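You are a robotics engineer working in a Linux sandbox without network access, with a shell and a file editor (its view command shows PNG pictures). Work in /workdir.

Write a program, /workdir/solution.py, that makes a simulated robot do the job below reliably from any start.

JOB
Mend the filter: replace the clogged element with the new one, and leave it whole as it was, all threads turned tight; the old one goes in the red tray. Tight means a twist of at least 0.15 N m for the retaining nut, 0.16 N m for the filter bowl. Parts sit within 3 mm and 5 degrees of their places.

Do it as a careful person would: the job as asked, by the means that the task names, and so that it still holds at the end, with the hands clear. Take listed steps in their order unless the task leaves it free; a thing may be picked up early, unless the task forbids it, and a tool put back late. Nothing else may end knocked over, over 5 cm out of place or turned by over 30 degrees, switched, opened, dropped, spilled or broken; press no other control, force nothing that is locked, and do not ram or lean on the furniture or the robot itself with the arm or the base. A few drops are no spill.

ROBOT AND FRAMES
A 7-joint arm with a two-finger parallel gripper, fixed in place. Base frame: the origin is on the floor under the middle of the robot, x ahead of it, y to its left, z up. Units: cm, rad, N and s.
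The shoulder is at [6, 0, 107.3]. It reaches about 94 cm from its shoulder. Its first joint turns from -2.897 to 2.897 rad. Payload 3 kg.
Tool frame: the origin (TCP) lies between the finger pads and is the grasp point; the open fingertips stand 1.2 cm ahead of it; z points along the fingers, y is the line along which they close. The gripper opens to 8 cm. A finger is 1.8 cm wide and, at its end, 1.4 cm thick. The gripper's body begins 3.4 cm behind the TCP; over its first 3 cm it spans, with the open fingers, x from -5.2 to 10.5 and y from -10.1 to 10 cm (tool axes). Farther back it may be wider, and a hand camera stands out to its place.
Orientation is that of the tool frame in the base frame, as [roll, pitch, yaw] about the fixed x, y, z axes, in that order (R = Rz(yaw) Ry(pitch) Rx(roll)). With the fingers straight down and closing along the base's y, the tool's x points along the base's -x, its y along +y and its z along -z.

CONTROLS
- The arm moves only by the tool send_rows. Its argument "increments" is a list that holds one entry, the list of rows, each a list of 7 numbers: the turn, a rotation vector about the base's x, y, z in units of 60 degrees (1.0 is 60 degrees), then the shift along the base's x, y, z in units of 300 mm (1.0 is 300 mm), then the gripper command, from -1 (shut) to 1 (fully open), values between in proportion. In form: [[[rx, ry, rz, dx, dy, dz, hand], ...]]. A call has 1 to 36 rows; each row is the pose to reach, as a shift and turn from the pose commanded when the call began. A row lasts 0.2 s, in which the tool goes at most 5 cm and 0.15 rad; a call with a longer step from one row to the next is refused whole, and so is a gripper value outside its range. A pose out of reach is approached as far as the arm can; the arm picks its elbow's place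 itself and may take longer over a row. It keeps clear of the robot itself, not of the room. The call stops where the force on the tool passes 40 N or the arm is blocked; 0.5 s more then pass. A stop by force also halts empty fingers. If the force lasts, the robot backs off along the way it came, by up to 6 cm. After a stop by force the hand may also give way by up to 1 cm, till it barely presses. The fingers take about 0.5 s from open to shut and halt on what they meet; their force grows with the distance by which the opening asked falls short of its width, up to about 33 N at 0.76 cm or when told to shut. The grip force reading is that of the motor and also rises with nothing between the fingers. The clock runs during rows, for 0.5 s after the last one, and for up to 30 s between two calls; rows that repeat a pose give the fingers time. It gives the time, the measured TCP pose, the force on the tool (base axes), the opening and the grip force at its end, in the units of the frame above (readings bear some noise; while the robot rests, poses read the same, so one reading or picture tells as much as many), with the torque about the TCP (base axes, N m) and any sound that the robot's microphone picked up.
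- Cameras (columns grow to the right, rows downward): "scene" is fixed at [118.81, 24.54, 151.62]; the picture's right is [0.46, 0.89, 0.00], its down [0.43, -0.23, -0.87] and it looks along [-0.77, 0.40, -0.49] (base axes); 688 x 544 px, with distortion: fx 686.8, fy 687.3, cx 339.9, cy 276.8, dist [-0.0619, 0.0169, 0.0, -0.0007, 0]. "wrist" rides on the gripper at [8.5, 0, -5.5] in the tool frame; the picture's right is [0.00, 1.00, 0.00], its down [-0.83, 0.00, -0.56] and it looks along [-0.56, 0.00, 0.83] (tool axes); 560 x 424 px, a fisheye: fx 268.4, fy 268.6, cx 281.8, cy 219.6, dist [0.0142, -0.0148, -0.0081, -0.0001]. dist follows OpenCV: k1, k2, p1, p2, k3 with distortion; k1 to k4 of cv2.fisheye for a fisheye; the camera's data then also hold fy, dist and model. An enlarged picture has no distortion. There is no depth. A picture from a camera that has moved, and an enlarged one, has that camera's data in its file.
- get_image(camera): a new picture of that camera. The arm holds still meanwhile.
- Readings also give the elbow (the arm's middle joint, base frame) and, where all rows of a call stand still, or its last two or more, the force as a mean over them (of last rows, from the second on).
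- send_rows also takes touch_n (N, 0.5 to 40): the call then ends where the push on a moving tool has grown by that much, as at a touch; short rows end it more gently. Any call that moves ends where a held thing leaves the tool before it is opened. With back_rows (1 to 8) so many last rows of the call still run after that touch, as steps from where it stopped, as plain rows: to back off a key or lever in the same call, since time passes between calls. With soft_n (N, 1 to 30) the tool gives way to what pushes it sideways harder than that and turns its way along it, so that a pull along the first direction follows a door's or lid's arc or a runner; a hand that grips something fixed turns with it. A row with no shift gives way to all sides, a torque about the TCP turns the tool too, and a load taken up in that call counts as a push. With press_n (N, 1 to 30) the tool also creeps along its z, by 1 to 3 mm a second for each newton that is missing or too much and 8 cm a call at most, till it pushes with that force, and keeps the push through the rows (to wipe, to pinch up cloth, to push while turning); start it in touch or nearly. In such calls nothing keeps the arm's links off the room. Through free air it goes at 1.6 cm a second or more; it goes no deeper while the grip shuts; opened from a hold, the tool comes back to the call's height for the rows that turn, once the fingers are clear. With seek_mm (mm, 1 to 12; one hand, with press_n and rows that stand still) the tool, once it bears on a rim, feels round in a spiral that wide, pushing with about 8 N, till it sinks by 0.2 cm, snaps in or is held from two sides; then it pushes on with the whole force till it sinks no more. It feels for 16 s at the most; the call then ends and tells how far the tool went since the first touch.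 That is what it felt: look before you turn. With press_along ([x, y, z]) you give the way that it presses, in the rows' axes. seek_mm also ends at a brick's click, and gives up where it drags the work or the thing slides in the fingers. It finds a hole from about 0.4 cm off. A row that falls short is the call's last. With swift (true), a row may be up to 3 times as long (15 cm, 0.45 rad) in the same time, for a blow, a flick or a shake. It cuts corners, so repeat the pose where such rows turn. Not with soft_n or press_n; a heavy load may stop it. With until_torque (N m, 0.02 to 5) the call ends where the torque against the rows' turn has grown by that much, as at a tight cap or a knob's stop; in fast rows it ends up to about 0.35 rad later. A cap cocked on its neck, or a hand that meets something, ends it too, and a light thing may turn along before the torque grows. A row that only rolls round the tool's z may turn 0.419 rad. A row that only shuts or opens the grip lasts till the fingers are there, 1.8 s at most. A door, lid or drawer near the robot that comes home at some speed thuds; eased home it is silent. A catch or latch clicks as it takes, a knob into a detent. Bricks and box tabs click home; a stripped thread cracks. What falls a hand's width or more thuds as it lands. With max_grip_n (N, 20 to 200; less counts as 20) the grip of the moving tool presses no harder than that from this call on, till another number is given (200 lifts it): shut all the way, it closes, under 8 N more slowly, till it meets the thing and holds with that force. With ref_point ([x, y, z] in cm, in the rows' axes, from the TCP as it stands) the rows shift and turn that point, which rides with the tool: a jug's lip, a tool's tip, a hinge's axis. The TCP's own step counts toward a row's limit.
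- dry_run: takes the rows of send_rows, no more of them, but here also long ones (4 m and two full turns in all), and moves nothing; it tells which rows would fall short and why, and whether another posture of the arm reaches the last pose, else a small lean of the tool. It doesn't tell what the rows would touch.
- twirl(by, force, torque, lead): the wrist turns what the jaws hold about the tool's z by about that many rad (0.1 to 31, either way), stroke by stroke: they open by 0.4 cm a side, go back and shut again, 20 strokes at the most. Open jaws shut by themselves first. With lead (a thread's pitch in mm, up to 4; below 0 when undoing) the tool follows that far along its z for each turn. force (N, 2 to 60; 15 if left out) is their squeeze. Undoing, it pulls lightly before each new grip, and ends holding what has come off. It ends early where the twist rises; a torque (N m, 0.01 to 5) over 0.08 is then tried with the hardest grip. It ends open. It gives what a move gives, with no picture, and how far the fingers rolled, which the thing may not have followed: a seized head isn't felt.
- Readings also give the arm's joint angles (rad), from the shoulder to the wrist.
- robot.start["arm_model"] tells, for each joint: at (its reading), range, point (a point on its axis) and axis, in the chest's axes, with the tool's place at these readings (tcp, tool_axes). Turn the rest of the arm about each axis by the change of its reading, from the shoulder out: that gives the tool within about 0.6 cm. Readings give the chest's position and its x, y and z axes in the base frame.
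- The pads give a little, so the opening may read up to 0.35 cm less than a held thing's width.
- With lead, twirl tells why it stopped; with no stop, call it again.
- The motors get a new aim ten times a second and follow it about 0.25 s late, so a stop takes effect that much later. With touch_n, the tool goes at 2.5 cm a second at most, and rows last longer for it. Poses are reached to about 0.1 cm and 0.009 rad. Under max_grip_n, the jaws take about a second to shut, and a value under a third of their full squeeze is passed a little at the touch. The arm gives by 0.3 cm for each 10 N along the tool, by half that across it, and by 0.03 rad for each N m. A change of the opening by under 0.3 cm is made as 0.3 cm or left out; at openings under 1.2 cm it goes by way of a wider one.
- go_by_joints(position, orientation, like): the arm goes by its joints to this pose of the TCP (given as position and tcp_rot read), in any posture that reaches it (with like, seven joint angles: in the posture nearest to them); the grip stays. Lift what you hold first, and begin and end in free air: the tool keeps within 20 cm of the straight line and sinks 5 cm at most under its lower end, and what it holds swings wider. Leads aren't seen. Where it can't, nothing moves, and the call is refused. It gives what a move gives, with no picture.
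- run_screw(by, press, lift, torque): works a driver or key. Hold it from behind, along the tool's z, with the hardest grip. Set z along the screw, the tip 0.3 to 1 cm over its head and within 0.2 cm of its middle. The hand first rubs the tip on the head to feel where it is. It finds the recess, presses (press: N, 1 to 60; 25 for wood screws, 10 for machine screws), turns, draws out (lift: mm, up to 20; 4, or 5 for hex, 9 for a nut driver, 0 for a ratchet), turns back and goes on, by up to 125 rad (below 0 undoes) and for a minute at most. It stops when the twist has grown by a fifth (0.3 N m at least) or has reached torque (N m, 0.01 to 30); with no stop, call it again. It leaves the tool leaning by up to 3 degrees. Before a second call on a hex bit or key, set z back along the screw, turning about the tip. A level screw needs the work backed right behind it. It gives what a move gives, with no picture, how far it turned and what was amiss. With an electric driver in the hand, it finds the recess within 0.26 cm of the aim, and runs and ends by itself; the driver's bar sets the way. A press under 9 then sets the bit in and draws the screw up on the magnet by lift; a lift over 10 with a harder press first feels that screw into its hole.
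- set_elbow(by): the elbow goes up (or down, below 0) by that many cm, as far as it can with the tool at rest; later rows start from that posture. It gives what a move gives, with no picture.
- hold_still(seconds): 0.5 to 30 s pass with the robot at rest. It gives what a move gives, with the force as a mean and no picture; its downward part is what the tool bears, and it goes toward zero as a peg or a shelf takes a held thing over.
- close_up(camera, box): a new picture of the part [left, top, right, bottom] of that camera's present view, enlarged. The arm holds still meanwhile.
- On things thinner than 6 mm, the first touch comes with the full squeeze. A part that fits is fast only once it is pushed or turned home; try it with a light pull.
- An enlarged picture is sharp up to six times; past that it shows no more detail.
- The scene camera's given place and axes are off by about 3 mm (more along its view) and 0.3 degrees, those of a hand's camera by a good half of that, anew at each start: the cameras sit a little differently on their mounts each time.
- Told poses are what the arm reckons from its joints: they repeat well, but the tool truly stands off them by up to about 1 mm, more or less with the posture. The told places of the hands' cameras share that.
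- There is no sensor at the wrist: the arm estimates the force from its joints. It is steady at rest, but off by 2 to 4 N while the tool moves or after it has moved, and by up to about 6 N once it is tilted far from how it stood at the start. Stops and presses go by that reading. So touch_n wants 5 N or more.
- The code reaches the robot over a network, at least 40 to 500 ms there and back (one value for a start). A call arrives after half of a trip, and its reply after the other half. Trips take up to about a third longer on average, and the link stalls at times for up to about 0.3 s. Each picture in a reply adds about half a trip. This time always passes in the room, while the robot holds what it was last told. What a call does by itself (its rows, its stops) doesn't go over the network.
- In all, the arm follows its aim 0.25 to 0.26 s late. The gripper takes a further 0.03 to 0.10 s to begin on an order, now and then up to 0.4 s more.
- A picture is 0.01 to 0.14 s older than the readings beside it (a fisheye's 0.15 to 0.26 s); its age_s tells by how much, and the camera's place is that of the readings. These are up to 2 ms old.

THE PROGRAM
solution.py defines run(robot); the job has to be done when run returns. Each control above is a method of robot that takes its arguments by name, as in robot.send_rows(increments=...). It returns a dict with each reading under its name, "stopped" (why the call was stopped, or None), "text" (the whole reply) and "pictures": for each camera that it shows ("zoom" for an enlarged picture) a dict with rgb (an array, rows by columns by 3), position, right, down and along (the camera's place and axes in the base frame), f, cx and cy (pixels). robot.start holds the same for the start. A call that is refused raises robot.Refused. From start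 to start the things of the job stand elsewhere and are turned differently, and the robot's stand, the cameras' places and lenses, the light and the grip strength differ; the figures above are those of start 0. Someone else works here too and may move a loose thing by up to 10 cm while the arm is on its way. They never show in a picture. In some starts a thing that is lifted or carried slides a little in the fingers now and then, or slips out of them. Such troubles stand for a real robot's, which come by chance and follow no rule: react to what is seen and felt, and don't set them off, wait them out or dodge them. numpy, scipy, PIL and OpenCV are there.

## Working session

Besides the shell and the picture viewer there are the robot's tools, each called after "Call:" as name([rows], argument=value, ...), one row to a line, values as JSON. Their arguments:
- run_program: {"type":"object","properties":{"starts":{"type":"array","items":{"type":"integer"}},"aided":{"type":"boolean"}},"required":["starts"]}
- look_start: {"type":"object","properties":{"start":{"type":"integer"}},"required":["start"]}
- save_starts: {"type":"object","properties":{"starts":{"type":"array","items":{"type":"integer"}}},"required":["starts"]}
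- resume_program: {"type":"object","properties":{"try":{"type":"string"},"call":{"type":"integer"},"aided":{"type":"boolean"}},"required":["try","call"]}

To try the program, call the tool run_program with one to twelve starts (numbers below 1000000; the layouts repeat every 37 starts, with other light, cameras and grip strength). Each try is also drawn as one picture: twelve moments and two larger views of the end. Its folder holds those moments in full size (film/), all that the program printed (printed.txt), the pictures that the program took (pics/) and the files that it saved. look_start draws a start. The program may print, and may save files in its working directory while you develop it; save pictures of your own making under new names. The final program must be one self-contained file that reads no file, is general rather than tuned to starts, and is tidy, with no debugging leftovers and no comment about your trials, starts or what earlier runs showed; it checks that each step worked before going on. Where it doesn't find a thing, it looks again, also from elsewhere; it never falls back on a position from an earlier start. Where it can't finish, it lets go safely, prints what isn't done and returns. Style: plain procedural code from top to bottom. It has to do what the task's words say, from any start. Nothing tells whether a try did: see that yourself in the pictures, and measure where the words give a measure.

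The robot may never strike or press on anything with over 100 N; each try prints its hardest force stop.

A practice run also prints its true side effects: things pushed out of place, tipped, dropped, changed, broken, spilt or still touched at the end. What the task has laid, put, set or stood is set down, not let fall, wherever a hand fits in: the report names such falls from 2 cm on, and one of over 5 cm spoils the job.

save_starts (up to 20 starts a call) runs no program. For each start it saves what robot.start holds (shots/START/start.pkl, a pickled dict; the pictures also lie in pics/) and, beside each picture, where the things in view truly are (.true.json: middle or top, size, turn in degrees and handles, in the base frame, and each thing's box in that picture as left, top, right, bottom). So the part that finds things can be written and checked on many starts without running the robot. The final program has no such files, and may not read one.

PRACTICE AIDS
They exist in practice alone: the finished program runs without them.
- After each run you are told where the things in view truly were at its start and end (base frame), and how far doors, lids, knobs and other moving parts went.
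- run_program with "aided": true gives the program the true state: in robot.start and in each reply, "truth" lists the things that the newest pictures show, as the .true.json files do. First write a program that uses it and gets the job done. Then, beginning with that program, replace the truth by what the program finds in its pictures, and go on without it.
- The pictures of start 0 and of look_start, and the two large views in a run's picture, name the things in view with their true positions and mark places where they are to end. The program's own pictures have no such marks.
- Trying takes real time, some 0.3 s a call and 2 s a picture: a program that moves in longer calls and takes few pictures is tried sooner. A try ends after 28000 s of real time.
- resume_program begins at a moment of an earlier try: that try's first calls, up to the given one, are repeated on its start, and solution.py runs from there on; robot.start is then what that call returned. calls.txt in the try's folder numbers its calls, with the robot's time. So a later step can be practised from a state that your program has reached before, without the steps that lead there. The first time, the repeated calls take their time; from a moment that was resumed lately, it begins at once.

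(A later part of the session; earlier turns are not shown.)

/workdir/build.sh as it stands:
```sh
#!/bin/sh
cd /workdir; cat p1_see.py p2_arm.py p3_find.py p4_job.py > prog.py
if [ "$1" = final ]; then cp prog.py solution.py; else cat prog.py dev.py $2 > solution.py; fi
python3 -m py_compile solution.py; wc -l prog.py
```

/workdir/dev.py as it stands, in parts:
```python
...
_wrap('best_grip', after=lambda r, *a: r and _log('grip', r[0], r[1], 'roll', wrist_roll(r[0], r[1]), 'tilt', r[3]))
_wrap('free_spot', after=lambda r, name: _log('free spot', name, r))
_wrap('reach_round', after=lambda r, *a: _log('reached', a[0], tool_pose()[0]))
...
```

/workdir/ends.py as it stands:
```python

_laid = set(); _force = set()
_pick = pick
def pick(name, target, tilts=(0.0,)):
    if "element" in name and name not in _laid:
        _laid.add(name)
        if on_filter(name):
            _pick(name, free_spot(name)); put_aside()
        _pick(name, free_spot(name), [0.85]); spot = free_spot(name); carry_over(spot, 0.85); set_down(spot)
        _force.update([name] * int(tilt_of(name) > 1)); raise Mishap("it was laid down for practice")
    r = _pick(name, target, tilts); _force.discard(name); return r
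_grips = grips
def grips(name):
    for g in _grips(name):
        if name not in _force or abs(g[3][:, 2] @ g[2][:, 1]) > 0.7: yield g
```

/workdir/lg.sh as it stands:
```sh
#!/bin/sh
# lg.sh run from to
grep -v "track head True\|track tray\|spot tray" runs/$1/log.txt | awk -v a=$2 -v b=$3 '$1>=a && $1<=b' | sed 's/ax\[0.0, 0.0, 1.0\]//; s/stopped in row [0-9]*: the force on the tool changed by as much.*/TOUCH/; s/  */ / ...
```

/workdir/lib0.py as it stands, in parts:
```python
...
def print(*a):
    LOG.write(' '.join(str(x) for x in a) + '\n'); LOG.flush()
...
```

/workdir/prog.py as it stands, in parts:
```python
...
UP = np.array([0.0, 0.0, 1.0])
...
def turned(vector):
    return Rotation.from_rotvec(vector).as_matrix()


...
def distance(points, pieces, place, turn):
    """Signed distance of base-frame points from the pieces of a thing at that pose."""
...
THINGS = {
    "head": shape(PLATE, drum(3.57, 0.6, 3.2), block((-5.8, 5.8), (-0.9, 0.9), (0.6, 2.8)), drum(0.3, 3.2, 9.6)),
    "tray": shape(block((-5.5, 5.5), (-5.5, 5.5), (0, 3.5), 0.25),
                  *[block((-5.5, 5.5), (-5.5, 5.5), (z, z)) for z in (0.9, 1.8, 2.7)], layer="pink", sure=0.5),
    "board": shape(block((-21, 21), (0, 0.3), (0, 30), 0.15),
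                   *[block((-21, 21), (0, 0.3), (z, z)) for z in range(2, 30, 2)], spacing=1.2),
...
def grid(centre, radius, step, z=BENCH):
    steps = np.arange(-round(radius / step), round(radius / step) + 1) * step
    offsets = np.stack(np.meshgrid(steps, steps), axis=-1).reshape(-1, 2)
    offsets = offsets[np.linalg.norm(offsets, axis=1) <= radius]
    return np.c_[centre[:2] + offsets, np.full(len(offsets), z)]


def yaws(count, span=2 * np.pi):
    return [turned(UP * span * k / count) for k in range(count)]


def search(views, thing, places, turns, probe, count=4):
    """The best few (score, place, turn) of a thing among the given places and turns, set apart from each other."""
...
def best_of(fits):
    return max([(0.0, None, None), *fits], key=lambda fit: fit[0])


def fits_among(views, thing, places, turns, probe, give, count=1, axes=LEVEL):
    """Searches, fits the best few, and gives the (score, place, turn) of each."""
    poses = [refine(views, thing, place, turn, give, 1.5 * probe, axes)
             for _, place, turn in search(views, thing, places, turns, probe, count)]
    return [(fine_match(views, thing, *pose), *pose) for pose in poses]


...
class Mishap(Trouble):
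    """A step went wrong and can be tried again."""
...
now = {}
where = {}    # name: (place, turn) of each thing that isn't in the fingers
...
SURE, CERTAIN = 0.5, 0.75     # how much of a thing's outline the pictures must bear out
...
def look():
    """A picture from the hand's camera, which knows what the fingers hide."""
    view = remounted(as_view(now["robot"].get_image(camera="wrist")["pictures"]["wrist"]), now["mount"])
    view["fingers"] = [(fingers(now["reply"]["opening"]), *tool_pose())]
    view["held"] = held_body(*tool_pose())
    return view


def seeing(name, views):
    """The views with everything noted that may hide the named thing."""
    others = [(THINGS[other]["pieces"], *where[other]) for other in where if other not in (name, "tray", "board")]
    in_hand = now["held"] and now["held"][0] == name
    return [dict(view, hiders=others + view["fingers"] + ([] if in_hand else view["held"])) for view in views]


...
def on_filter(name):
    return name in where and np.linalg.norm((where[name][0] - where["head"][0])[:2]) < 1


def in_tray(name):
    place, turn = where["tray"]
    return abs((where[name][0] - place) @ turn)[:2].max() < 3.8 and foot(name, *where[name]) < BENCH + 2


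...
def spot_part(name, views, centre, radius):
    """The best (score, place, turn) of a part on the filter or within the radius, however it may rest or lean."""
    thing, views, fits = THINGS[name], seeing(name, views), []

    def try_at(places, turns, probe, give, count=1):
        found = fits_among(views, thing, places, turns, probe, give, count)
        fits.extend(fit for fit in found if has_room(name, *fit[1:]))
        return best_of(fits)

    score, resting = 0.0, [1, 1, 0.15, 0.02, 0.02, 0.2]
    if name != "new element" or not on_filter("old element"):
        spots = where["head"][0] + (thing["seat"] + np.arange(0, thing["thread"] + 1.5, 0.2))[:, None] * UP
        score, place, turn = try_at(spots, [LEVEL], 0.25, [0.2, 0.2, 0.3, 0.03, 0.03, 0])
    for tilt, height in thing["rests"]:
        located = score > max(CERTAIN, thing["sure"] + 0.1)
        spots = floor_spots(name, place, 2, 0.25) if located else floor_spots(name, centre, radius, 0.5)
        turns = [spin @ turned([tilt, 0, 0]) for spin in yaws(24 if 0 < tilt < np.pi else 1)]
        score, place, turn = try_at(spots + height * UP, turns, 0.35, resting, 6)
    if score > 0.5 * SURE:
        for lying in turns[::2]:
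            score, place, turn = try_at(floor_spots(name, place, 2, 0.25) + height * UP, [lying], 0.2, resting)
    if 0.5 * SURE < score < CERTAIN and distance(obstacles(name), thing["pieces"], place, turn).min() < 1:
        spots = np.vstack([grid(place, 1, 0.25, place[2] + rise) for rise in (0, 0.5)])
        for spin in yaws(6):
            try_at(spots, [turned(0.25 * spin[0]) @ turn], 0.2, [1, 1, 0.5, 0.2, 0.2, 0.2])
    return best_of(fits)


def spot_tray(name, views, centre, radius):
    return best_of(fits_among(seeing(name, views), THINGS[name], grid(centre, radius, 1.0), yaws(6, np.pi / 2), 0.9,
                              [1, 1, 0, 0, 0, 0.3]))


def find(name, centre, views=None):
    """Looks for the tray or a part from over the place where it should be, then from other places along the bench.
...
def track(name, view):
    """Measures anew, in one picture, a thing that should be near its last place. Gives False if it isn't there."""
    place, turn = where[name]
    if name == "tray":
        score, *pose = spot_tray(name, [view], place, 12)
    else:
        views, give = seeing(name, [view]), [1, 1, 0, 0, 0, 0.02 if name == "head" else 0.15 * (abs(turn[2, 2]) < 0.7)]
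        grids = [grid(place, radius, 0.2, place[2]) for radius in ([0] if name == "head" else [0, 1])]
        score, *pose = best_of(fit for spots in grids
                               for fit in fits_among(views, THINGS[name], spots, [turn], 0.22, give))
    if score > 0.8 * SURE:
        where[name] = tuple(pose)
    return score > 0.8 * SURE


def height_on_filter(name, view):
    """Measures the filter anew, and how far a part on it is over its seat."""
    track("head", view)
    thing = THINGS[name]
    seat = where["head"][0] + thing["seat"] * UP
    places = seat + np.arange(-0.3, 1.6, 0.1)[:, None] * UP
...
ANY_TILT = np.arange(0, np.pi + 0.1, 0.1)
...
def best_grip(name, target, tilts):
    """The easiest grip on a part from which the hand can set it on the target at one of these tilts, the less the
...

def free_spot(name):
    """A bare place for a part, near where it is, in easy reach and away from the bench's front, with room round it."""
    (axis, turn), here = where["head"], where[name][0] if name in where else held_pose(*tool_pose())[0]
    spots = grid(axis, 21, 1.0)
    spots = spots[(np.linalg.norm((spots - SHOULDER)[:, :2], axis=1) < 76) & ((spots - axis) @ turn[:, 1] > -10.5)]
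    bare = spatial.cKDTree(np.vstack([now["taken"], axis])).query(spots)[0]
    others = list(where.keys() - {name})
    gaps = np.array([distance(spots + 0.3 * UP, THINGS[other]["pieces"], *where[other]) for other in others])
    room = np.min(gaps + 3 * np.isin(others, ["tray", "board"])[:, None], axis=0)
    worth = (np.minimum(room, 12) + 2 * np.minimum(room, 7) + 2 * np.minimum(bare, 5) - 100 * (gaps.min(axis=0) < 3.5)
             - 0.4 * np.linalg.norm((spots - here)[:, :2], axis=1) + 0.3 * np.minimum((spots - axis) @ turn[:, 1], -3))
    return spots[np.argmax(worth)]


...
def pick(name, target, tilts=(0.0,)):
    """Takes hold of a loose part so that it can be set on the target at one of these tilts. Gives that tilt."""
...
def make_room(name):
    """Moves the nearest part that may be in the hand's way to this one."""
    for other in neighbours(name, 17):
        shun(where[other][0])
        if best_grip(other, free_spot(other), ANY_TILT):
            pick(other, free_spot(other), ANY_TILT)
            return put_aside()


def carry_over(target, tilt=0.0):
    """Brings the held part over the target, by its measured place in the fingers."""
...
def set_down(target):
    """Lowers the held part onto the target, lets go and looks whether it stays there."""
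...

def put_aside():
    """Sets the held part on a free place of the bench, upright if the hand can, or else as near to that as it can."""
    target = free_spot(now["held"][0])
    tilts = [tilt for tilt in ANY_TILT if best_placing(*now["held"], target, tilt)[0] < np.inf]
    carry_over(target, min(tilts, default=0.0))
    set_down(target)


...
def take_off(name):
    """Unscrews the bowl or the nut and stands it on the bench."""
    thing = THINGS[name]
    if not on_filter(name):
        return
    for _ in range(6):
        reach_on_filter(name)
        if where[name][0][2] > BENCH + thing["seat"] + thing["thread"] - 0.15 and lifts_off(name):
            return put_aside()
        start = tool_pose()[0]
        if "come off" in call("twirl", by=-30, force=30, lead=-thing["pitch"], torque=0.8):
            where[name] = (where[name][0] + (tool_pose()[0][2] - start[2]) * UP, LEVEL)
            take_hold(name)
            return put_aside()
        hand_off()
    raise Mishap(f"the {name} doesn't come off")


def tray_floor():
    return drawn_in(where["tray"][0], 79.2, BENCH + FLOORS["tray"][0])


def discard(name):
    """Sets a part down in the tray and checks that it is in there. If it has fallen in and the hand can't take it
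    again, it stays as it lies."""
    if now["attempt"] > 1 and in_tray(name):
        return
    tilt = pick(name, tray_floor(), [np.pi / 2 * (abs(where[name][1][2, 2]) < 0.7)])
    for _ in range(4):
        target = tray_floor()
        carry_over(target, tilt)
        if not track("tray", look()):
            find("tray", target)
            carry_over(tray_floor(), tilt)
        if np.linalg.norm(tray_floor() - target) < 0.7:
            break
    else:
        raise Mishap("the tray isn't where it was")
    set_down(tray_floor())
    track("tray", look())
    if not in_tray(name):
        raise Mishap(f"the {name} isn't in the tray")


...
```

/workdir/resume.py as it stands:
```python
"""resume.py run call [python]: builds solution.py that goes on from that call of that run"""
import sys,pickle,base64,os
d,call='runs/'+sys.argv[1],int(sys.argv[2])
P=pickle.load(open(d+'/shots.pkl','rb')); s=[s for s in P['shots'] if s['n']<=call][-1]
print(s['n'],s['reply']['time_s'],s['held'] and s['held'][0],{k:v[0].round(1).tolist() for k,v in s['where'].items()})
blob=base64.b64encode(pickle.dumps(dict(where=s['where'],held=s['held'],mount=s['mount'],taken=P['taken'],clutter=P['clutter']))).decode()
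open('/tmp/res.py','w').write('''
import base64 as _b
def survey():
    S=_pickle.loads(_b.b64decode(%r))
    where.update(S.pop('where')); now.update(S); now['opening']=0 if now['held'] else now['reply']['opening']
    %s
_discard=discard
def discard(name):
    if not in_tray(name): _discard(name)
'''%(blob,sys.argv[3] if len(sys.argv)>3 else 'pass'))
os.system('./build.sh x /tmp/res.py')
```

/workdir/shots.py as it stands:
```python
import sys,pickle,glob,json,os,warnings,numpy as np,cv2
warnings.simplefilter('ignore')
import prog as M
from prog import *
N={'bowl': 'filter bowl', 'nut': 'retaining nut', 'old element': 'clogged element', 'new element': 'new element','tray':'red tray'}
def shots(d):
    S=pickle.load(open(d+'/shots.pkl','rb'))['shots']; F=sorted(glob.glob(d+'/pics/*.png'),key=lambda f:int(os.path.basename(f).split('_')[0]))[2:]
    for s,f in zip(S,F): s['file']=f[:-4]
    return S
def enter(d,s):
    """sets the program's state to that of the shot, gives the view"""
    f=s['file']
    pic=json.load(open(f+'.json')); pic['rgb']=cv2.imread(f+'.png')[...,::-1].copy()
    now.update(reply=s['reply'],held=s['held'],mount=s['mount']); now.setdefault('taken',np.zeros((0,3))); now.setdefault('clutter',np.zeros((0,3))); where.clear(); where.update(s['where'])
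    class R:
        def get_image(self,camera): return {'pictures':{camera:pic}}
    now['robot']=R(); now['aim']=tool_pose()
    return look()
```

```bash
cd /workdir && python3 - <<'E'
import glob,re,numpy as np
R=[]
for f in sorted(glob.glob('runs/0[34]*/log.txt')):
    L=open(f).read().split('\n')
    for a,b in zip(L,L[1:]):
        if 'spot tray' in a and 'track tray' in b:
            m=re.search(r'\(([\d.]+) \[([-\d.]+), ([-\d.]+).*true \[([-\d.]+), ([-\d.]+)',a)
            if m:
                s,x,y,X,Y=map(float,m.groups()); R.append((s,np.hypot(x-X,y-Y)))
R=np.array(R); print(len(R))
for lo,hi in ((0,.3),(.3,.4),(.4,.5),(.5,.6),(.6,.7),(.7,1.1)):
    e=R[(R[:,0]>=lo)&(R[:,0]<hi),1]; print(lo,hi,len(e),'wrong(>1cm):',np.sort(e[e>1]).round(1))
E
python3 - <<'E'
def rep(s,a,b):
    assert s.count(a)==1,(a,s.count(a))
    return s.replace(a,b)
s=open('/workdir/p3_find.py').read()
s=rep(s,'''    """Measures anew, in one picture, a thing that should be near its last place. Gives False if it isn't there."""
    place, turn = where[name]
    if name == "tray":
        score, *pose = spot_tray(name, [view], place, 12)
    else:
        views, give = seeing(name, [view]), [1, 1, 0, 0, 0, 0.02 if name == "head" else 0.15 * (abs(turn[2, 2]) < 0.7)]
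        grids = [grid(place, radius, 0.2, place[2]) for radius in ([0] if name == "head" else [0, 1])]
        score, *pose = best_of(fit for spots in grids
                               for fit in fits_among(views, THINGS[name], spots, [turn], 0.22, give))
    if score > 0.8 * SURE:
        where[name] = tuple(pose)
    return score > 0.8 * SURE
''','''    """Measures anew, in one picture, a thing that should be near its last place. Gives False if it isn't there."""
    place, turn = where[name]
    views, give = seeing(name, [view]), [1, 1, 0, 0, 0, 0.02 if name == "head" else 0.15 * (abs(turn[2, 2]) < 0.7)]
    grids = [grid(place, radius, 0.2, place[2]) for radius in ([0] if name == "head" else [0, 1])]
    score, *pose = best_of(fit for spots in grids for fit in fits_among(views, THINGS[name], spots, [turn], 0.22, give))
    if score > 0.8 * SURE:
        where[name] = tuple(pose)
    return score > 0.8 * SURE


def tray_confirmed():
    """Whether one picture bears out that the tray is where it was. If it doesn't, the tray is found anew from above."""
    place = where["tray"][0]
    score, seen, _ = spot_tray("tray", [look()], place, 12)
    if score > SURE and np.linalg.norm(seen - place) < 1:
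        return True
    find("tray", place)
    return False
''')
open('/workdir/p3_find.py','w').write(s)
s=open('/workdir/p4_job.py').read()
s=rep(s,'''    for _ in range(4):
        target = tray_floor()
        carry_over(target, tilt)
        if not track("tray", look()):
            find("tray", target)
            carry_over(tray_floor(), tilt)
        if np.linalg.norm(tray_floor() - target) < 0.7:
            break
    else:
        raise Mishap("the tray isn't where it was")
    set_down(tray_floor())
    track("tray", look())
    if not in_tray(name):
''','''    carry_over(tray_floor(), tilt)
    if not tray_confirmed():
        carry_over(tray_floor(), tilt)
    set_down(tray_floor())
    tray_confirmed()
    if not in_tray(name):
''')
s=rep(s,'''def free_spot(name):
    """A bare place for a part, near where it is, in easy reach and away from the bench's front, with room round it."""
''','''def free_spot(name, spared=None):
    """A bare place for a part, near where it is, in easy reach and away from the bench's front, with room round it,
    and well away from the spared part."""
''')
s=rep(s,'''    room = np.min(gaps + 3 * np.isin(others, ["tray", "board"])[:, None], axis=0)
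''','''    room = np.min(gaps + [[3 * (other in ("tray", "board")) - 7 * (other == spared)] for other in others], axis=0)
''')
s=rep(s,'''        if best_grip(other, free_spot(other), ANY_TILT):
            pick(other, free_spot(other), ANY_TILT)
            return put_aside()
''','''        target = free_spot(other, name)
        if best_grip(other, target, ANY_TILT):
            pick(other, target, ANY_TILT)
            return put_aside(name)
''')
s=rep(s,'''def put_aside():
''','''def put_aside(spared=None):
''')
s=rep(s,'''    target = free_spot(now["held"][0])
''','''    target = free_spot(now["held"][0], spared)
''')
open('/workdir/p4_job.py','w').write(s)
E
cd /workdir; sed -i "s/_wrap('free_spot', after=lambda r, name: /_wrap('free_spot', after=lambda r, name, *a: /" dev.py; ./build.sh x ends.py; awk 'length>120' prog.py
```

```text
97
0 0.3 11 wrong(>1cm): [5.5 5.5 5.8 5.8 6.  6.2 6.8 7.8 7.9 8.  8.2]
0.3 0.4 3 wrong(>1cm): [4.5 6.1 6.3]
0.4 0.5 3 wrong(>1cm): [ 3.1  5.7 10.7]
0.5 0.6 5 wrong(>1cm): [4.1 9.2]
0.6 0.7 18 wrong(>1cm): []
0.7 1.1 57 wrong(>1cm): []
1192 prog.py
```

```bash
cd /workdir && python3 - <<'E'
def rep(s,a,b):
    assert s.count(a)==1,(a,s.count(a))
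    return s.replace(a,b)
s=open('/workdir/p3_find.py').read()
s=rep(s,'''def tray_confirmed():
    """Whether one picture bears out that the tray is where it was. If it doesn't, the tray is found anew from above."""
    place = where["tray"][0]
    score, seen, _ = spot_tray("tray", [look()], place, 12)
    if score > SURE and np.linalg.norm(seen - place) < 1:
        return True
    find("tray", place)
    return False
''','''def find_tray_again():
    """Finds the tray anew from above, unless one picture shows it where it was. Gives True if it had to."""
    place = where["tray"][0]
    score, seen, _ = spot_tray("tray", [look()], place, 12)
    if score > SURE and np.linalg.norm(seen - place) < 0.7:
        return False
    find("tray", place)
    return True
''')
open('/workdir/p3_find.py','w').write(s)
s=open('/workdir/p4_job.py').read()
s=rep(s,"    if not tray_confirmed():\n","    if find_tray_again():\n")
s=rep(s,"    tray_confirmed()\n","    find_tray_again()\n")
open('/workdir/p4_job.py','w').write(s)
E
./build.sh x ends.py; awk 'length>120' prog.py
```

```text
1192 prog.py
```

Call:
run_program(starts=[3,12,20,27], aided=true)

```text
start 3: the program ran to its end; ended at 1526 s after 562 calls; force stops 0; side effects: none; picture: runs/044_start3/film.png
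truly, at the start (base frame, cm): new element middle [40.7, 58.5, 76.6], turned -15.0 degrees; retaining nut middle [24.7, 68.0, 83.3], turned 0.0 degrees; filter bowl middle [24.7, 68.0, 82.7], turned 0.0 degrees; clogged element middle [24.7, 68.0, 79.8], turned 0.0 degrees; red tray top [9.7, 70.0, 74.4], turned 180.0 degrees; lens clip middle [-11.5, 57.0, 74.9], turned 0.0 degrees; lens clip middle [-5.5, 57.0, 74.9], turned 0.0 degrees; long scan lens middle [-6.5, 64.5, 75.3], turned 0.0 degrees; polygon mirror middle [-9.5, 72.0, 74.6], turned 0.0 degrees
truly, at the end (base frame, cm): new element middle [24.7, 68.0, 79.8], turned -35.0 degrees; retaining nut middle [24.7, 68.0, 83.3], turned 120.0 degrees; filter bowl middle [24.7, 68.0, 82.7], turned 35.0 degrees; clogged element middle [9.8, 70.1, 76.3], turned 0.0 degrees; red tray top [9.7, 70.0, 74.4], turned 180.0 degrees; waste tray middle [9.7, 70.0, 75.7], turned 0.0 degrees; lens clip middle [-5.5, 57.0, 74.9], turned 0.0 degrees; long scan lens middle [-6.5, 64.5, 75.3], turned 0.0 degrees; clamp ring middle [-1.0, 72.0, 74.4], turned 180.0 degrees; rotor nut middle [-1.0, 80.0, 74.8], turned 0.0 degrees; lens clip middle [-11.5, 57.0, 74.9], turned 0.0 degrees; polygon mirror middle [-9.5, 72.0, 74.6], turned 0.0 degrees; beam sensor middle [-9.5, 80.0, 75.5], turned 0.0 degrees
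truly, parts that move: air supply lever turns from 0 (shut) to 90 (open) degrees: 0 at the start, 0 to 0 on the way, 0 at the end
Trying again, as it was laid down for practice.
Trying again, as it was laid down for practice.
Trying again, as the hand had no room to take the old element.
Trying again, as the nut isn't where it was.
The filter is mended: new element in, nut and bowl tight, old element in the tray.

start 12: the program ran to its end; ended at 1319 s after 517 calls; force stops 0; side effects: none; picture: runs/044_start12/film.png
truly, at the start (base frame, cm): new element middle [25.0, 62.8, 76.6], turned -146.0 degrees; retaining nut middle [24.7, 73.0, 83.3], turned 0.0 degrees; filter bowl middle [24.7, 73.0, 82.7], turned 0.0 degrees; clogged element middle [24.7, 73.0, 79.8], turned 0.0 degrees; red tray top [9.7, 75.0, 74.4], turned 180.0 degrees
truly, at the end (base frame, cm): new element middle [24.8, 73.0, 79.8], turned 46.0 degrees; retaining nut middle [24.7, 73.0, 83.3], turned -6.0 degrees; filter bowl middle [24.7, 73.0, 82.7], turned 10.0 degrees; clogged element middle [9.3, 75.0, 76.4], turned 180.0 degrees; red tray top [9.7, 75.0, 74.4], turned 180.0 degrees; waste tray middle [9.7, 75.0, 75.7], turned 0.0 degrees; lens clip middle [-5.5, 62.0, 74.9], turned 0.0 degrees; long scan lens middle [-6.5, 69.5, 75.3], turned 0.0 degrees; clamp ring middle [-1.0, 77.0, 74.4], turned 180.0 degrees; lens clip middle [-11.5, 62.0, 74.9], turned 0.0 degrees; polygon mirror middle [-9.5, 77.0, 74.6], turned 0.0 degrees; rotor nut middle [-1.0, 85.0, 74.8], turned 0.0 degrees; beam sensor middle [-9.5, 85.0, 75.5], turned 0.0 degrees
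truly, parts that move: air supply lever turns from 0 (shut) to 90 (open) degrees: 0 at the start, 0 to 0 on the way, 0 at the end
Trying again, as it was laid down for practice.
Trying again, as it was laid down for practice.
The filter is mended: new element in, nut and bowl tight, old element in the tray.

start 20: the program ran to its end; ended at 1547 s after 606 calls; force stops 0; side effects: none; picture: runs/044_start20/film.png
truly, at the start (base frame, cm): new element middle [61.9, 54.7, 76.6], turned -114.0 degrees; retaining nut middle [64.7, 43.0, 83.3], turned 0.0 degrees; filter bowl middle [64.7, 43.0, 82.7], turned 0.0 degrees; clogged element middle [64.7, 43.0, 79.8], turned 0.0 degrees; red tray top [49.7, 45.0, 74.4], turned 180.0 degrees; scan head plate middle [7.0, 45.0, 77.0], turned 0.0 degrees; lens clip middle [28.5, 32.0, 74.9], turned 0.0 degrees; long scan lens middle [33.5, 39.5, 75.3], turned 0.0 degrees; polygon mirror middle [30.5, 47.0, 74.6], turned 0.0 degrees; lens clip middle [34.5, 32.0, 74.9], turned 0.0 degrees; beam sensor middle [30.5, 55.0, 75.5], turned 0.0 degrees; clamp ring middle [39.0, 47.0, 74.4], turned 180.0 degrees
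truly, at the end (base frame, cm): new element middle [64.7, 43.0, 79.8], turned 91.0 degrees; retaining nut middle [64.7, 43.0, 83.3], turned 83.0 degrees; filter bowl middle [64.7, 43.0, 82.7], turned 44.0 degrees; clogged element middle [50.0, 43.9, 76.4], turned 90.0 degrees; red tray top [49.7, 45.0, 74.4], turned 180.0 degrees; waste tray middle [49.7, 45.0, 75.7], turned 0.0 degrees; clamp ring middle [39.0, 47.0, 74.4], turned 180.0 degrees; rotor nut middle [39.0, 55.0, 74.8], turned 0.0 degrees; long scan lens middle [33.5, 39.5, 75.3], turned 0.0 degrees; lens clip middle [34.5, 32.0, 74.9], turned 0.0 degrees; polygon mirror middle [30.5, 47.0, 74.6], turned 0.0 degrees; beam sensor middle [30.5, 55.0, 75.5], turned 0.0 degrees; lens clip middle [28.5, 32.0, 74.9], turned 0.0 degrees; leaflet middle [54.2, 77.1, 87.3], turned 14.0 degrees
truly, parts that move: air supply lever turns from 0 (shut) to 90 (open) degrees: 0 at the start, 0 to 0 on the way, 0 at the end
Trying again, as it was laid down for practice.
Trying again, as it was laid down for practice.
Trying again, as the hand had no room to take the new element.
Trying again, as the hand had no room to take the new element.
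Trying again, as the bowl isn't where it was.
The filter is mended: new element in, nut and bowl tight, old element in the tray.

start 27: the program ran to its end; ended at 549 s after 193 calls; force stops 0; side effects: none; picture: runs/044_start27/film.png
truly, at the start (base frame, cm): new element middle [16.7, 81.6, 76.6], turned -158.0 degrees; retaining nut middle [24.7, 68.0, 83.3], turned 0.0 degrees; filter bowl middle [24.7, 68.0, 82.7], turned 0.0 degrees; clogged element middle [24.7, 68.0, 79.8], turned 0.0 degrees; red tray top [9.7, 70.0, 74.4], turned -180.0 degrees; lens clip middle [-11.5, 57.0, 74.9], turned 0.0 degrees; lens clip middle [-5.5, 57.0, 74.9], turned 0.0 degrees
truly, at the end (base frame, cm): new element middle [16.7, 81.6, 76.6], turned -158.0 degrees; retaining nut middle [24.7, 68.0, 83.3], turned 0.0 degrees; filter bowl middle [23.6, 67.4, 84.1], turned 153.0 degrees; clogged element middle [24.7, 68.0, 79.8], turned 0.0 degrees; red tray top [9.7, 70.0, 74.4], turned -180.0 degrees; long scan lens middle [-6.5, 64.5, 75.3], turned 0.0 degrees; lens clip middle [-5.5, 57.0, 74.9], turned 0.0 degrees; lens clip middle [-11.5, 57.0, 74.9], turned 0.0 degrees; polygon mirror middle [-9.5, 72.0, 74.6], turned 0.0 degrees; clamp ring middle [-1.0, 72.0, 74.4], turned -180.0 degrees; beam sensor middle [-9.5, 80.0, 75.5], turned 0.0 degrees; waste tray middle [9.7, 70.0, 75.7], turned 0.0 degrees; rotor nut middle [-1.0, 80.0, 74.8], turned 0.0 degrees; scan head plate middle [-33.0, 70.0, 77.0], turned 0.0 degrees
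truly, parts that move: air supply lever turns from 0 (shut) to 90 (open) degrees: 0 at the start, 0 to 0 on the way, 0 at the end
Trying again, as the bowl slipped out of the fingers.
Trying again, as the nut isn't to be seen on the filter.
Stopped, as the nut isn't to be found. Not done: take the nut off; put the old element in the tray; put the new element on; screw the nut tight; screw the bowl tight; check that the old element is still in the tray.
```

```bash
cd /workdir && ./lg.sh 044_start27 100 330 220 | head -44; ls runs/044_start27/film
```

```text
 130.7 * twirl (24.69 68.01 88.16) op 5.08 F (-1.80 0.90 -1.50) T -0.13 q3 0.9 q7 -3.4 el 122 fingers rolled: -15.533 strokes: 6
 140.7 height bowl 0.46 0.80 true [24.7,68.0,83.2] tilt 0 yaw 171.0
 142.1 height bowl 0.45 0.80 true [24.7,68.0,83.2] tilt 0 yaw 171.0
 143.4 height bowl 0.45 0.81 true [24.7,68.0,83.2] tilt 0 yaw 171.0
 146.7 reached bowl [24.71,68.04,88.13]
 150.6 hold None 3.29 25.10
 152.4 * send_rows (24.69 68.04 88.15) op 3.29 F (0.80 -0.60 -0.60) T -0.02 q3 0.4 q7 -0.6 el 126 TOUCH
 176.7 * twirl (24.72 68.00 88.81) op 3.29 F (0.30 -0.10 -2.10) T 0.06 q3 0.9 q7 -3.4 el 122 it has come off its thread and is still held fingers rolled: -6.109 strokes: 3
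 178.8 hold None 3.29 26.30
 178.8 > put_aside
 178.8 free spot bowl [40.72,67.04,74.0]
 180.8 * send_rows (24.68 68.02 95.72) op 0.00 F (0.20 -0.40 -1.50) T -0.13 q3 0.9 q7 -3.4 el 125 stopped in row 6: the held thing left the tool; the commande
 180.8 ! put_aside Mishap('the bowl slipped out of the fingers')
 180.8 ! take_off Mishap('the bowl slipped out of the fingers')
 180.8 > recover
 183.1 > find bowl [24.65,68.07,90.72]
 195.7 spot bowl (0.38 [16.42,86.81,77.28] ax[-0.24,0.97,-0.07]) true [23.6,67.4,84.1] tilt 19 yaw 153.0
 233.7 spot bowl (0.87 [23.59,67.46,84.01] ax[-0.28,-0.14,0.95]) true [23.6,67.4,84.1] tilt 19 yaw 153.0
 233.7 > take_off bowl
 233.7 > take_off nut
 261.8 ! height_on_filter Mishap("the nut isn't to be seen on the filter")
 261.8 ! reach_round Mishap("the nut isn't to be seen on the filter")
 261.8 ! take_off Mishap("the nut isn't to be seen on the filter")
 261.8 > recover
 264.6 > find nut [24.69,68.0,83.3]
 279.9 spot nut (0.49 [1.1,71.37,74.84] ax[-0.0,-0.0,1.0]) true [24.7,68.0,83.3] tilt 0 yaw 0.0
 303.2 spot nut (0.46 [2.71,74.34,74.9] ax[0.98,0.01,-0.21]) true [24.7,68.0,83.3] tilt 0 yaw 0.0
 320.6 spot nut (0.60 [47.77,92.73,75.39] ax[0.97,0.21,-0.16]) true [24.7,68.0,83.3] tilt 0 yaw 0.0
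00_0s.png
01_13s.png
02_37s.png
03_60s.png
04_140s.png
05_177s.png
06_258s.png
07_293s.png
08_352s.png
09_415s.png
10_465s.png
11_549s.png
```

View /workdir/runs/044_start27/film.png

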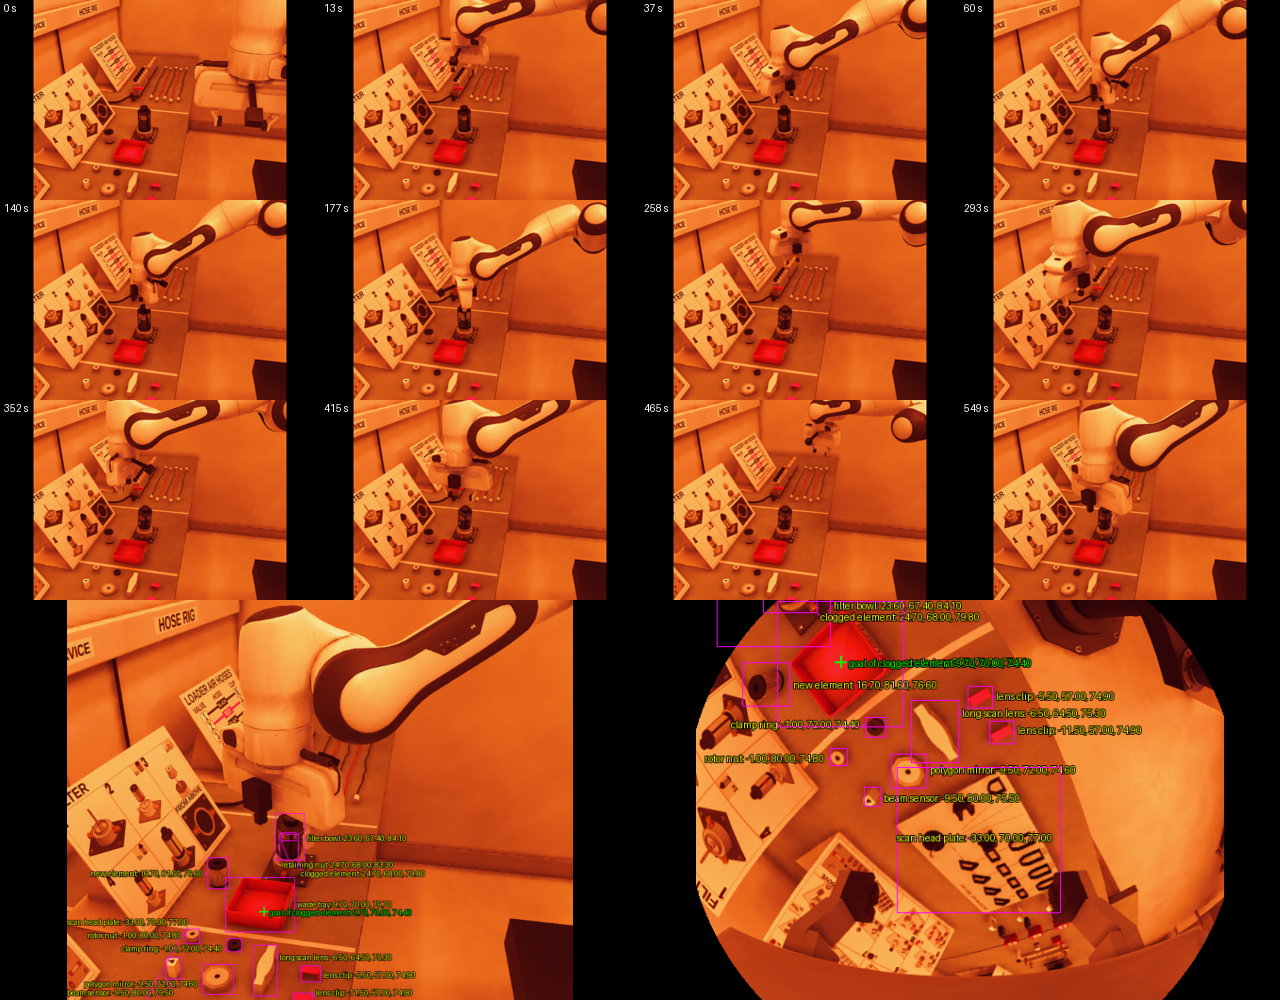

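```bash
cd /workdir && python3 - <<'E'
def rep(s,a,b):
    assert s.count(a)==1,(a,s.count(a))
    return s.replace(a,b)
s=open('/workdir/p3_find.py').read()
s=rep(s,'''    return name in where and np.linalg.norm((where[name][0] - where["head"][0])[:2]) < 1
''','''    """Whether a thing sits squarely on the filter's axis."""
    place, turn = where[name]
    return np.linalg.norm((place + THINGS[name].get("grip", 0) * turn[:, 2] - where["head"][0])[:2]) < 0.7
''')
s=rep(s,'''    score, resting = 0.0, [1, 1, 0.15, 0.02, 0.02, 0.2]
''','''    score, resting, leaning = 0.0, [1, 1, 0.15, 0.02, 0.02, 0.2], [1, 1, 0.5, 0.2, 0.2, 0.2]
''')
s=rep(s,'''[0.2, 0.2, 0.3, 0.03, 0.03, 0])
''','''[0.2, 0.2, 0.3, 0.03, 0.03, 0])
        if name == "bowl" and score < CERTAIN:
            for cocked in [turned(0.25 * spin[0]) for spin in yaws(12)]:
                score, place, turn = try_at(spots + 4 * (cocked[:, 2] - UP), [cocked], 0.35, leaning)
''')
s=rep(s,"0.2, [1, 1, 0.5, 0.2, 0.2, 0.2])","0.2, leaning)")
open('/workdir/p3_find.py','w').write(s)
s=open('/workdir/p4_job.py').read()
s=rep(s,'''    """Unscrews the bowl or the nut and stands it on the bench."""
    thing = THINGS[name]
    if not on_filter(name):
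        return
''','''    """Unscrews the bowl or the nut and stands it on the bench. One that has fallen back askew is just lifted away."""
    thing = THINGS[name]
    if not on_filter(name):
        if distance(where["head"][0] + THINGS["nut"]["seat"] * UP, thing["pieces"], *where[name]) < 3.3:
            pick(name, free_spot(name), ANY_TILT)
            put_aside()
        return
''')
open('/workdir/p4_job.py','w').write(s)
E
./build.sh; awk 'length>120' prog.py; cat > /tmp/t27.py <<'E'
import sys,time; sys.path.insert(0,'/workdir')
from shots import *
d='runs/044_start27'; S=shots(d)
T=[s for s in S if 183<s['reply']['time_s']<240]+[s for s in S if 265<s['reply']['time_s']<400]
for k in range(0,len(T)-3,4):
    views=[enter(d,s) for s in T[k:k+4]]; t=time.time()
    r=spot_part('bowl',views,np.array([24.7,68,74]),25); where['bowl']=r[1:]
    print(np.round(T[k]['reply']['position']),round(r[0],2),r[1].round(2),r[2][:,2].round(2),on_filter('bowl'),round(time.time()-t,1))
# seated bowl and nut, from the survey pictures of other runs
for d in sorted(glob.glob('runs/04[234]_*')):
    S=[s for s in shots(d) if s['camera']=='wrist']; full=[s for s in S if 'tray' in s['where']][0]
    views=[]
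    for s in S[:4]:
        s=dict(s,mount=full['mount'],where=full['where']); views.append(enter(d,s))
    r=spot_part('bowl',views,where['head'][0],25); where['bowl']=r[1:]
    print(d[5:],round(r[0],2),((r[1]+5*r[2][:,2]-where['head'][0])).round(2),on_filter('bowl'))
E
python3 /tmp/t27.py; awk '$2>=176 && $2<=186' runs/044_start27/calls.txt
```

```text
1200 prog.py
[ 25.  68. 104.] 0.85 [23.58 67.46 84.09] [-0.28 -0.14  0.95] False 6.0
[ 39.  67. 104.] 0.87 [23.59 67.46 84.  ] [-0.28 -0.14  0.95] False 5.9
[ 25.  68. 104.] 0.85 [23.57 67.47 84.05] [-0.28 -0.14  0.95] False 6.0
[  1.  71. 104.] 0.84 [23.46 67.43 84.15] [-0.29 -0.14  0.95] False 6.4
[ 39.  67. 104.] 0.87 [23.6  67.47 84.09] [-0.28 -0.14  0.95] False 5.9
[ 37.  68. 104.] 0.87 [23.57 67.47 84.03] [-0.28 -0.14  0.95] False 5.9
[ 11.  71. 104.] 0.84 [23.54 67.42 84.09] [-0.29 -0.14  0.95] False 6.0
[ -9.  72. 104.] 0.93 [23.33 67.47 84.19] [-0.29 -0.14  0.95] False 6.5
[ 25.  58. 104.] 0.79 [23.61 67.44 84.03] [-0.28 -0.14  0.95] False 6.0
042_start12 0.74 [-2.000e-02 -1.000e-02  1.367e+01] True
042_start3 0.78 [-0.03 -0.   13.68] True
042_start65 0.83 [-2.00e-02 -1.00e-02  1.37e+01] True
042_start97 0.79 [-1.000e-02 -1.000e-02  1.368e+01] True
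043_start12 0.76 [1.000e-02 2.000e-02 1.376e+01] True
043_start3 0.78 [-0.02 -0.   13.67] True
043_start65 0.83 [-0.03 -0.02 13.76] True
044_start12 0.74 [-0.02 -0.02 13.7 ] True
044_start20 0.8 [-0.04  0.03 13.67] True
044_start27 0.77 [-2.000e-02 -1.000e-02  1.371e+01] True
044_start3 0.77 [-0.02 -0.   13.66] True
50 176.7 s twirl
51 177.8 s send_rows
52 178.8 s send_rows
53 180.8 s send_rows
54 182.1 s send_rows
55 183.1 s send_rows
56 185.6 s send_rows
57 185.8 s get_image
```

```bash
cd /workdir && python3 resume.py 044_start27 55 "now.update(part='bowl', attempt=1); recover()"
```

```text
1200 prog.py
42 143.4 None {'bowl': [24.7, 68.0, 83.1], 'nut': [24.7, 68.0, 83.3], 'old element': [24.7, 68.0, 79.8], 'head': [24.7, 68.0, 74.0], 'board': [18.0, 87.9, 74.0], 'tray': [9.6, 70.0, 74.0], 'new element': [16.8, 81.5, 76.6]}
```

Call:
resume_program(try="044_start27", call=55)

```text
start 27: the program ran to its end; ended at 1005 s after 302 calls; force stops 0; side effects: none; picture: runs/045_start27/film.png
truly, at the start (base frame, cm): new element middle [16.7, 81.6, 76.6], turned -158.0 degrees; retaining nut middle [24.7, 68.0, 83.3], turned 0.0 degrees; filter bowl middle [24.7, 68.0, 82.7], turned 0.0 degrees; clogged element middle [24.7, 68.0, 79.8], turned 0.0 degrees; red tray top [9.7, 70.0, 74.4], turned -180.0 degrees; lens clip middle [-11.5, 57.0, 74.9], turned 0.0 degrees; lens clip middle [-5.5, 57.0, 74.9], turned 0.0 degrees
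truly, at the end (base frame, cm): new element middle [24.7, 68.0, 79.8], turned -173.0 degrees; retaining nut middle [24.7, 68.0, 83.3], turned -89.0 degrees; filter bowl middle [24.7, 68.0, 82.7], turned 123.0 degrees; clogged element middle [9.7, 69.9, 77.0], turned 15.0 degrees; red tray top [9.7, 70.0, 74.4], turned 180.0 degrees; waste tray middle [9.7, 70.0, 75.7], turned 0.0 degrees; lens clip middle [-5.5, 57.0, 74.9], turned 0.0 degrees; long scan lens middle [-6.5, 64.5, 75.3], turned 0.0 degrees; clamp ring middle [-1.0, 72.0, 74.4], turned -180.0 degrees; rotor nut middle [-1.0, 80.0, 74.8], turned 0.0 degrees; lens clip middle [-11.5, 57.0, 74.9], turned 0.0 degrees; polygon mirror middle [-9.5, 72.0, 74.6], turned 0.0 degrees; beam sensor middle [-9.5, 80.0, 75.5], turned 0.0 degrees; leaflet middle [18.3, 97.2, 87.3], turned -2.0 degrees
truly, parts that move: air supply lever turns from 0 (shut) to 90 (open) degrees: 0 at the start, 0 to 0 on the way, 0 at the end
The filter is mended: new element in, nut and bowl tight, old element in the tray.
```

```bash
cd /workdir && ./build.sh final && awk 'length>120' solution.py; python3 - <<'E'
import ast,re
src=open('/workdir/solution.py').read(); t=ast.parse(src)
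for n in t.body:
    names=[n.name] if isinstance(n,(ast.FunctionDef,ast.ClassDef)) else [x.id for a in getattr(n,'targets',[]) for x in ast.walk(a) if isinstance(x,ast.Name)]
    for k in names:
        if len(re.findall(r'\b'+k+r'\b',src))<2: print('unused',k)
for f in [n for n in t.body if isinstance(n,ast.FunctionDef)]:
    st={x.id for x in ast.walk(f) if isinstance(x,ast.Name) and isinstance(x.ctx,ast.Store)}|{a.arg for a in f.args.args}
    ld={x.id for x in ast.walk(f) if isinstance(x,ast.Name) and isinstance(x.ctx,ast.Load)}
    if st-ld-{'_'}: print(f.name,st-ld-{'_'})
print(re.findall(r'open\(|truth|pickle|debug|TODO|\.png',src))
E
cp solution.py bak/prog_046_final.py
```

```text
1200 prog.py
unused run
[]
```

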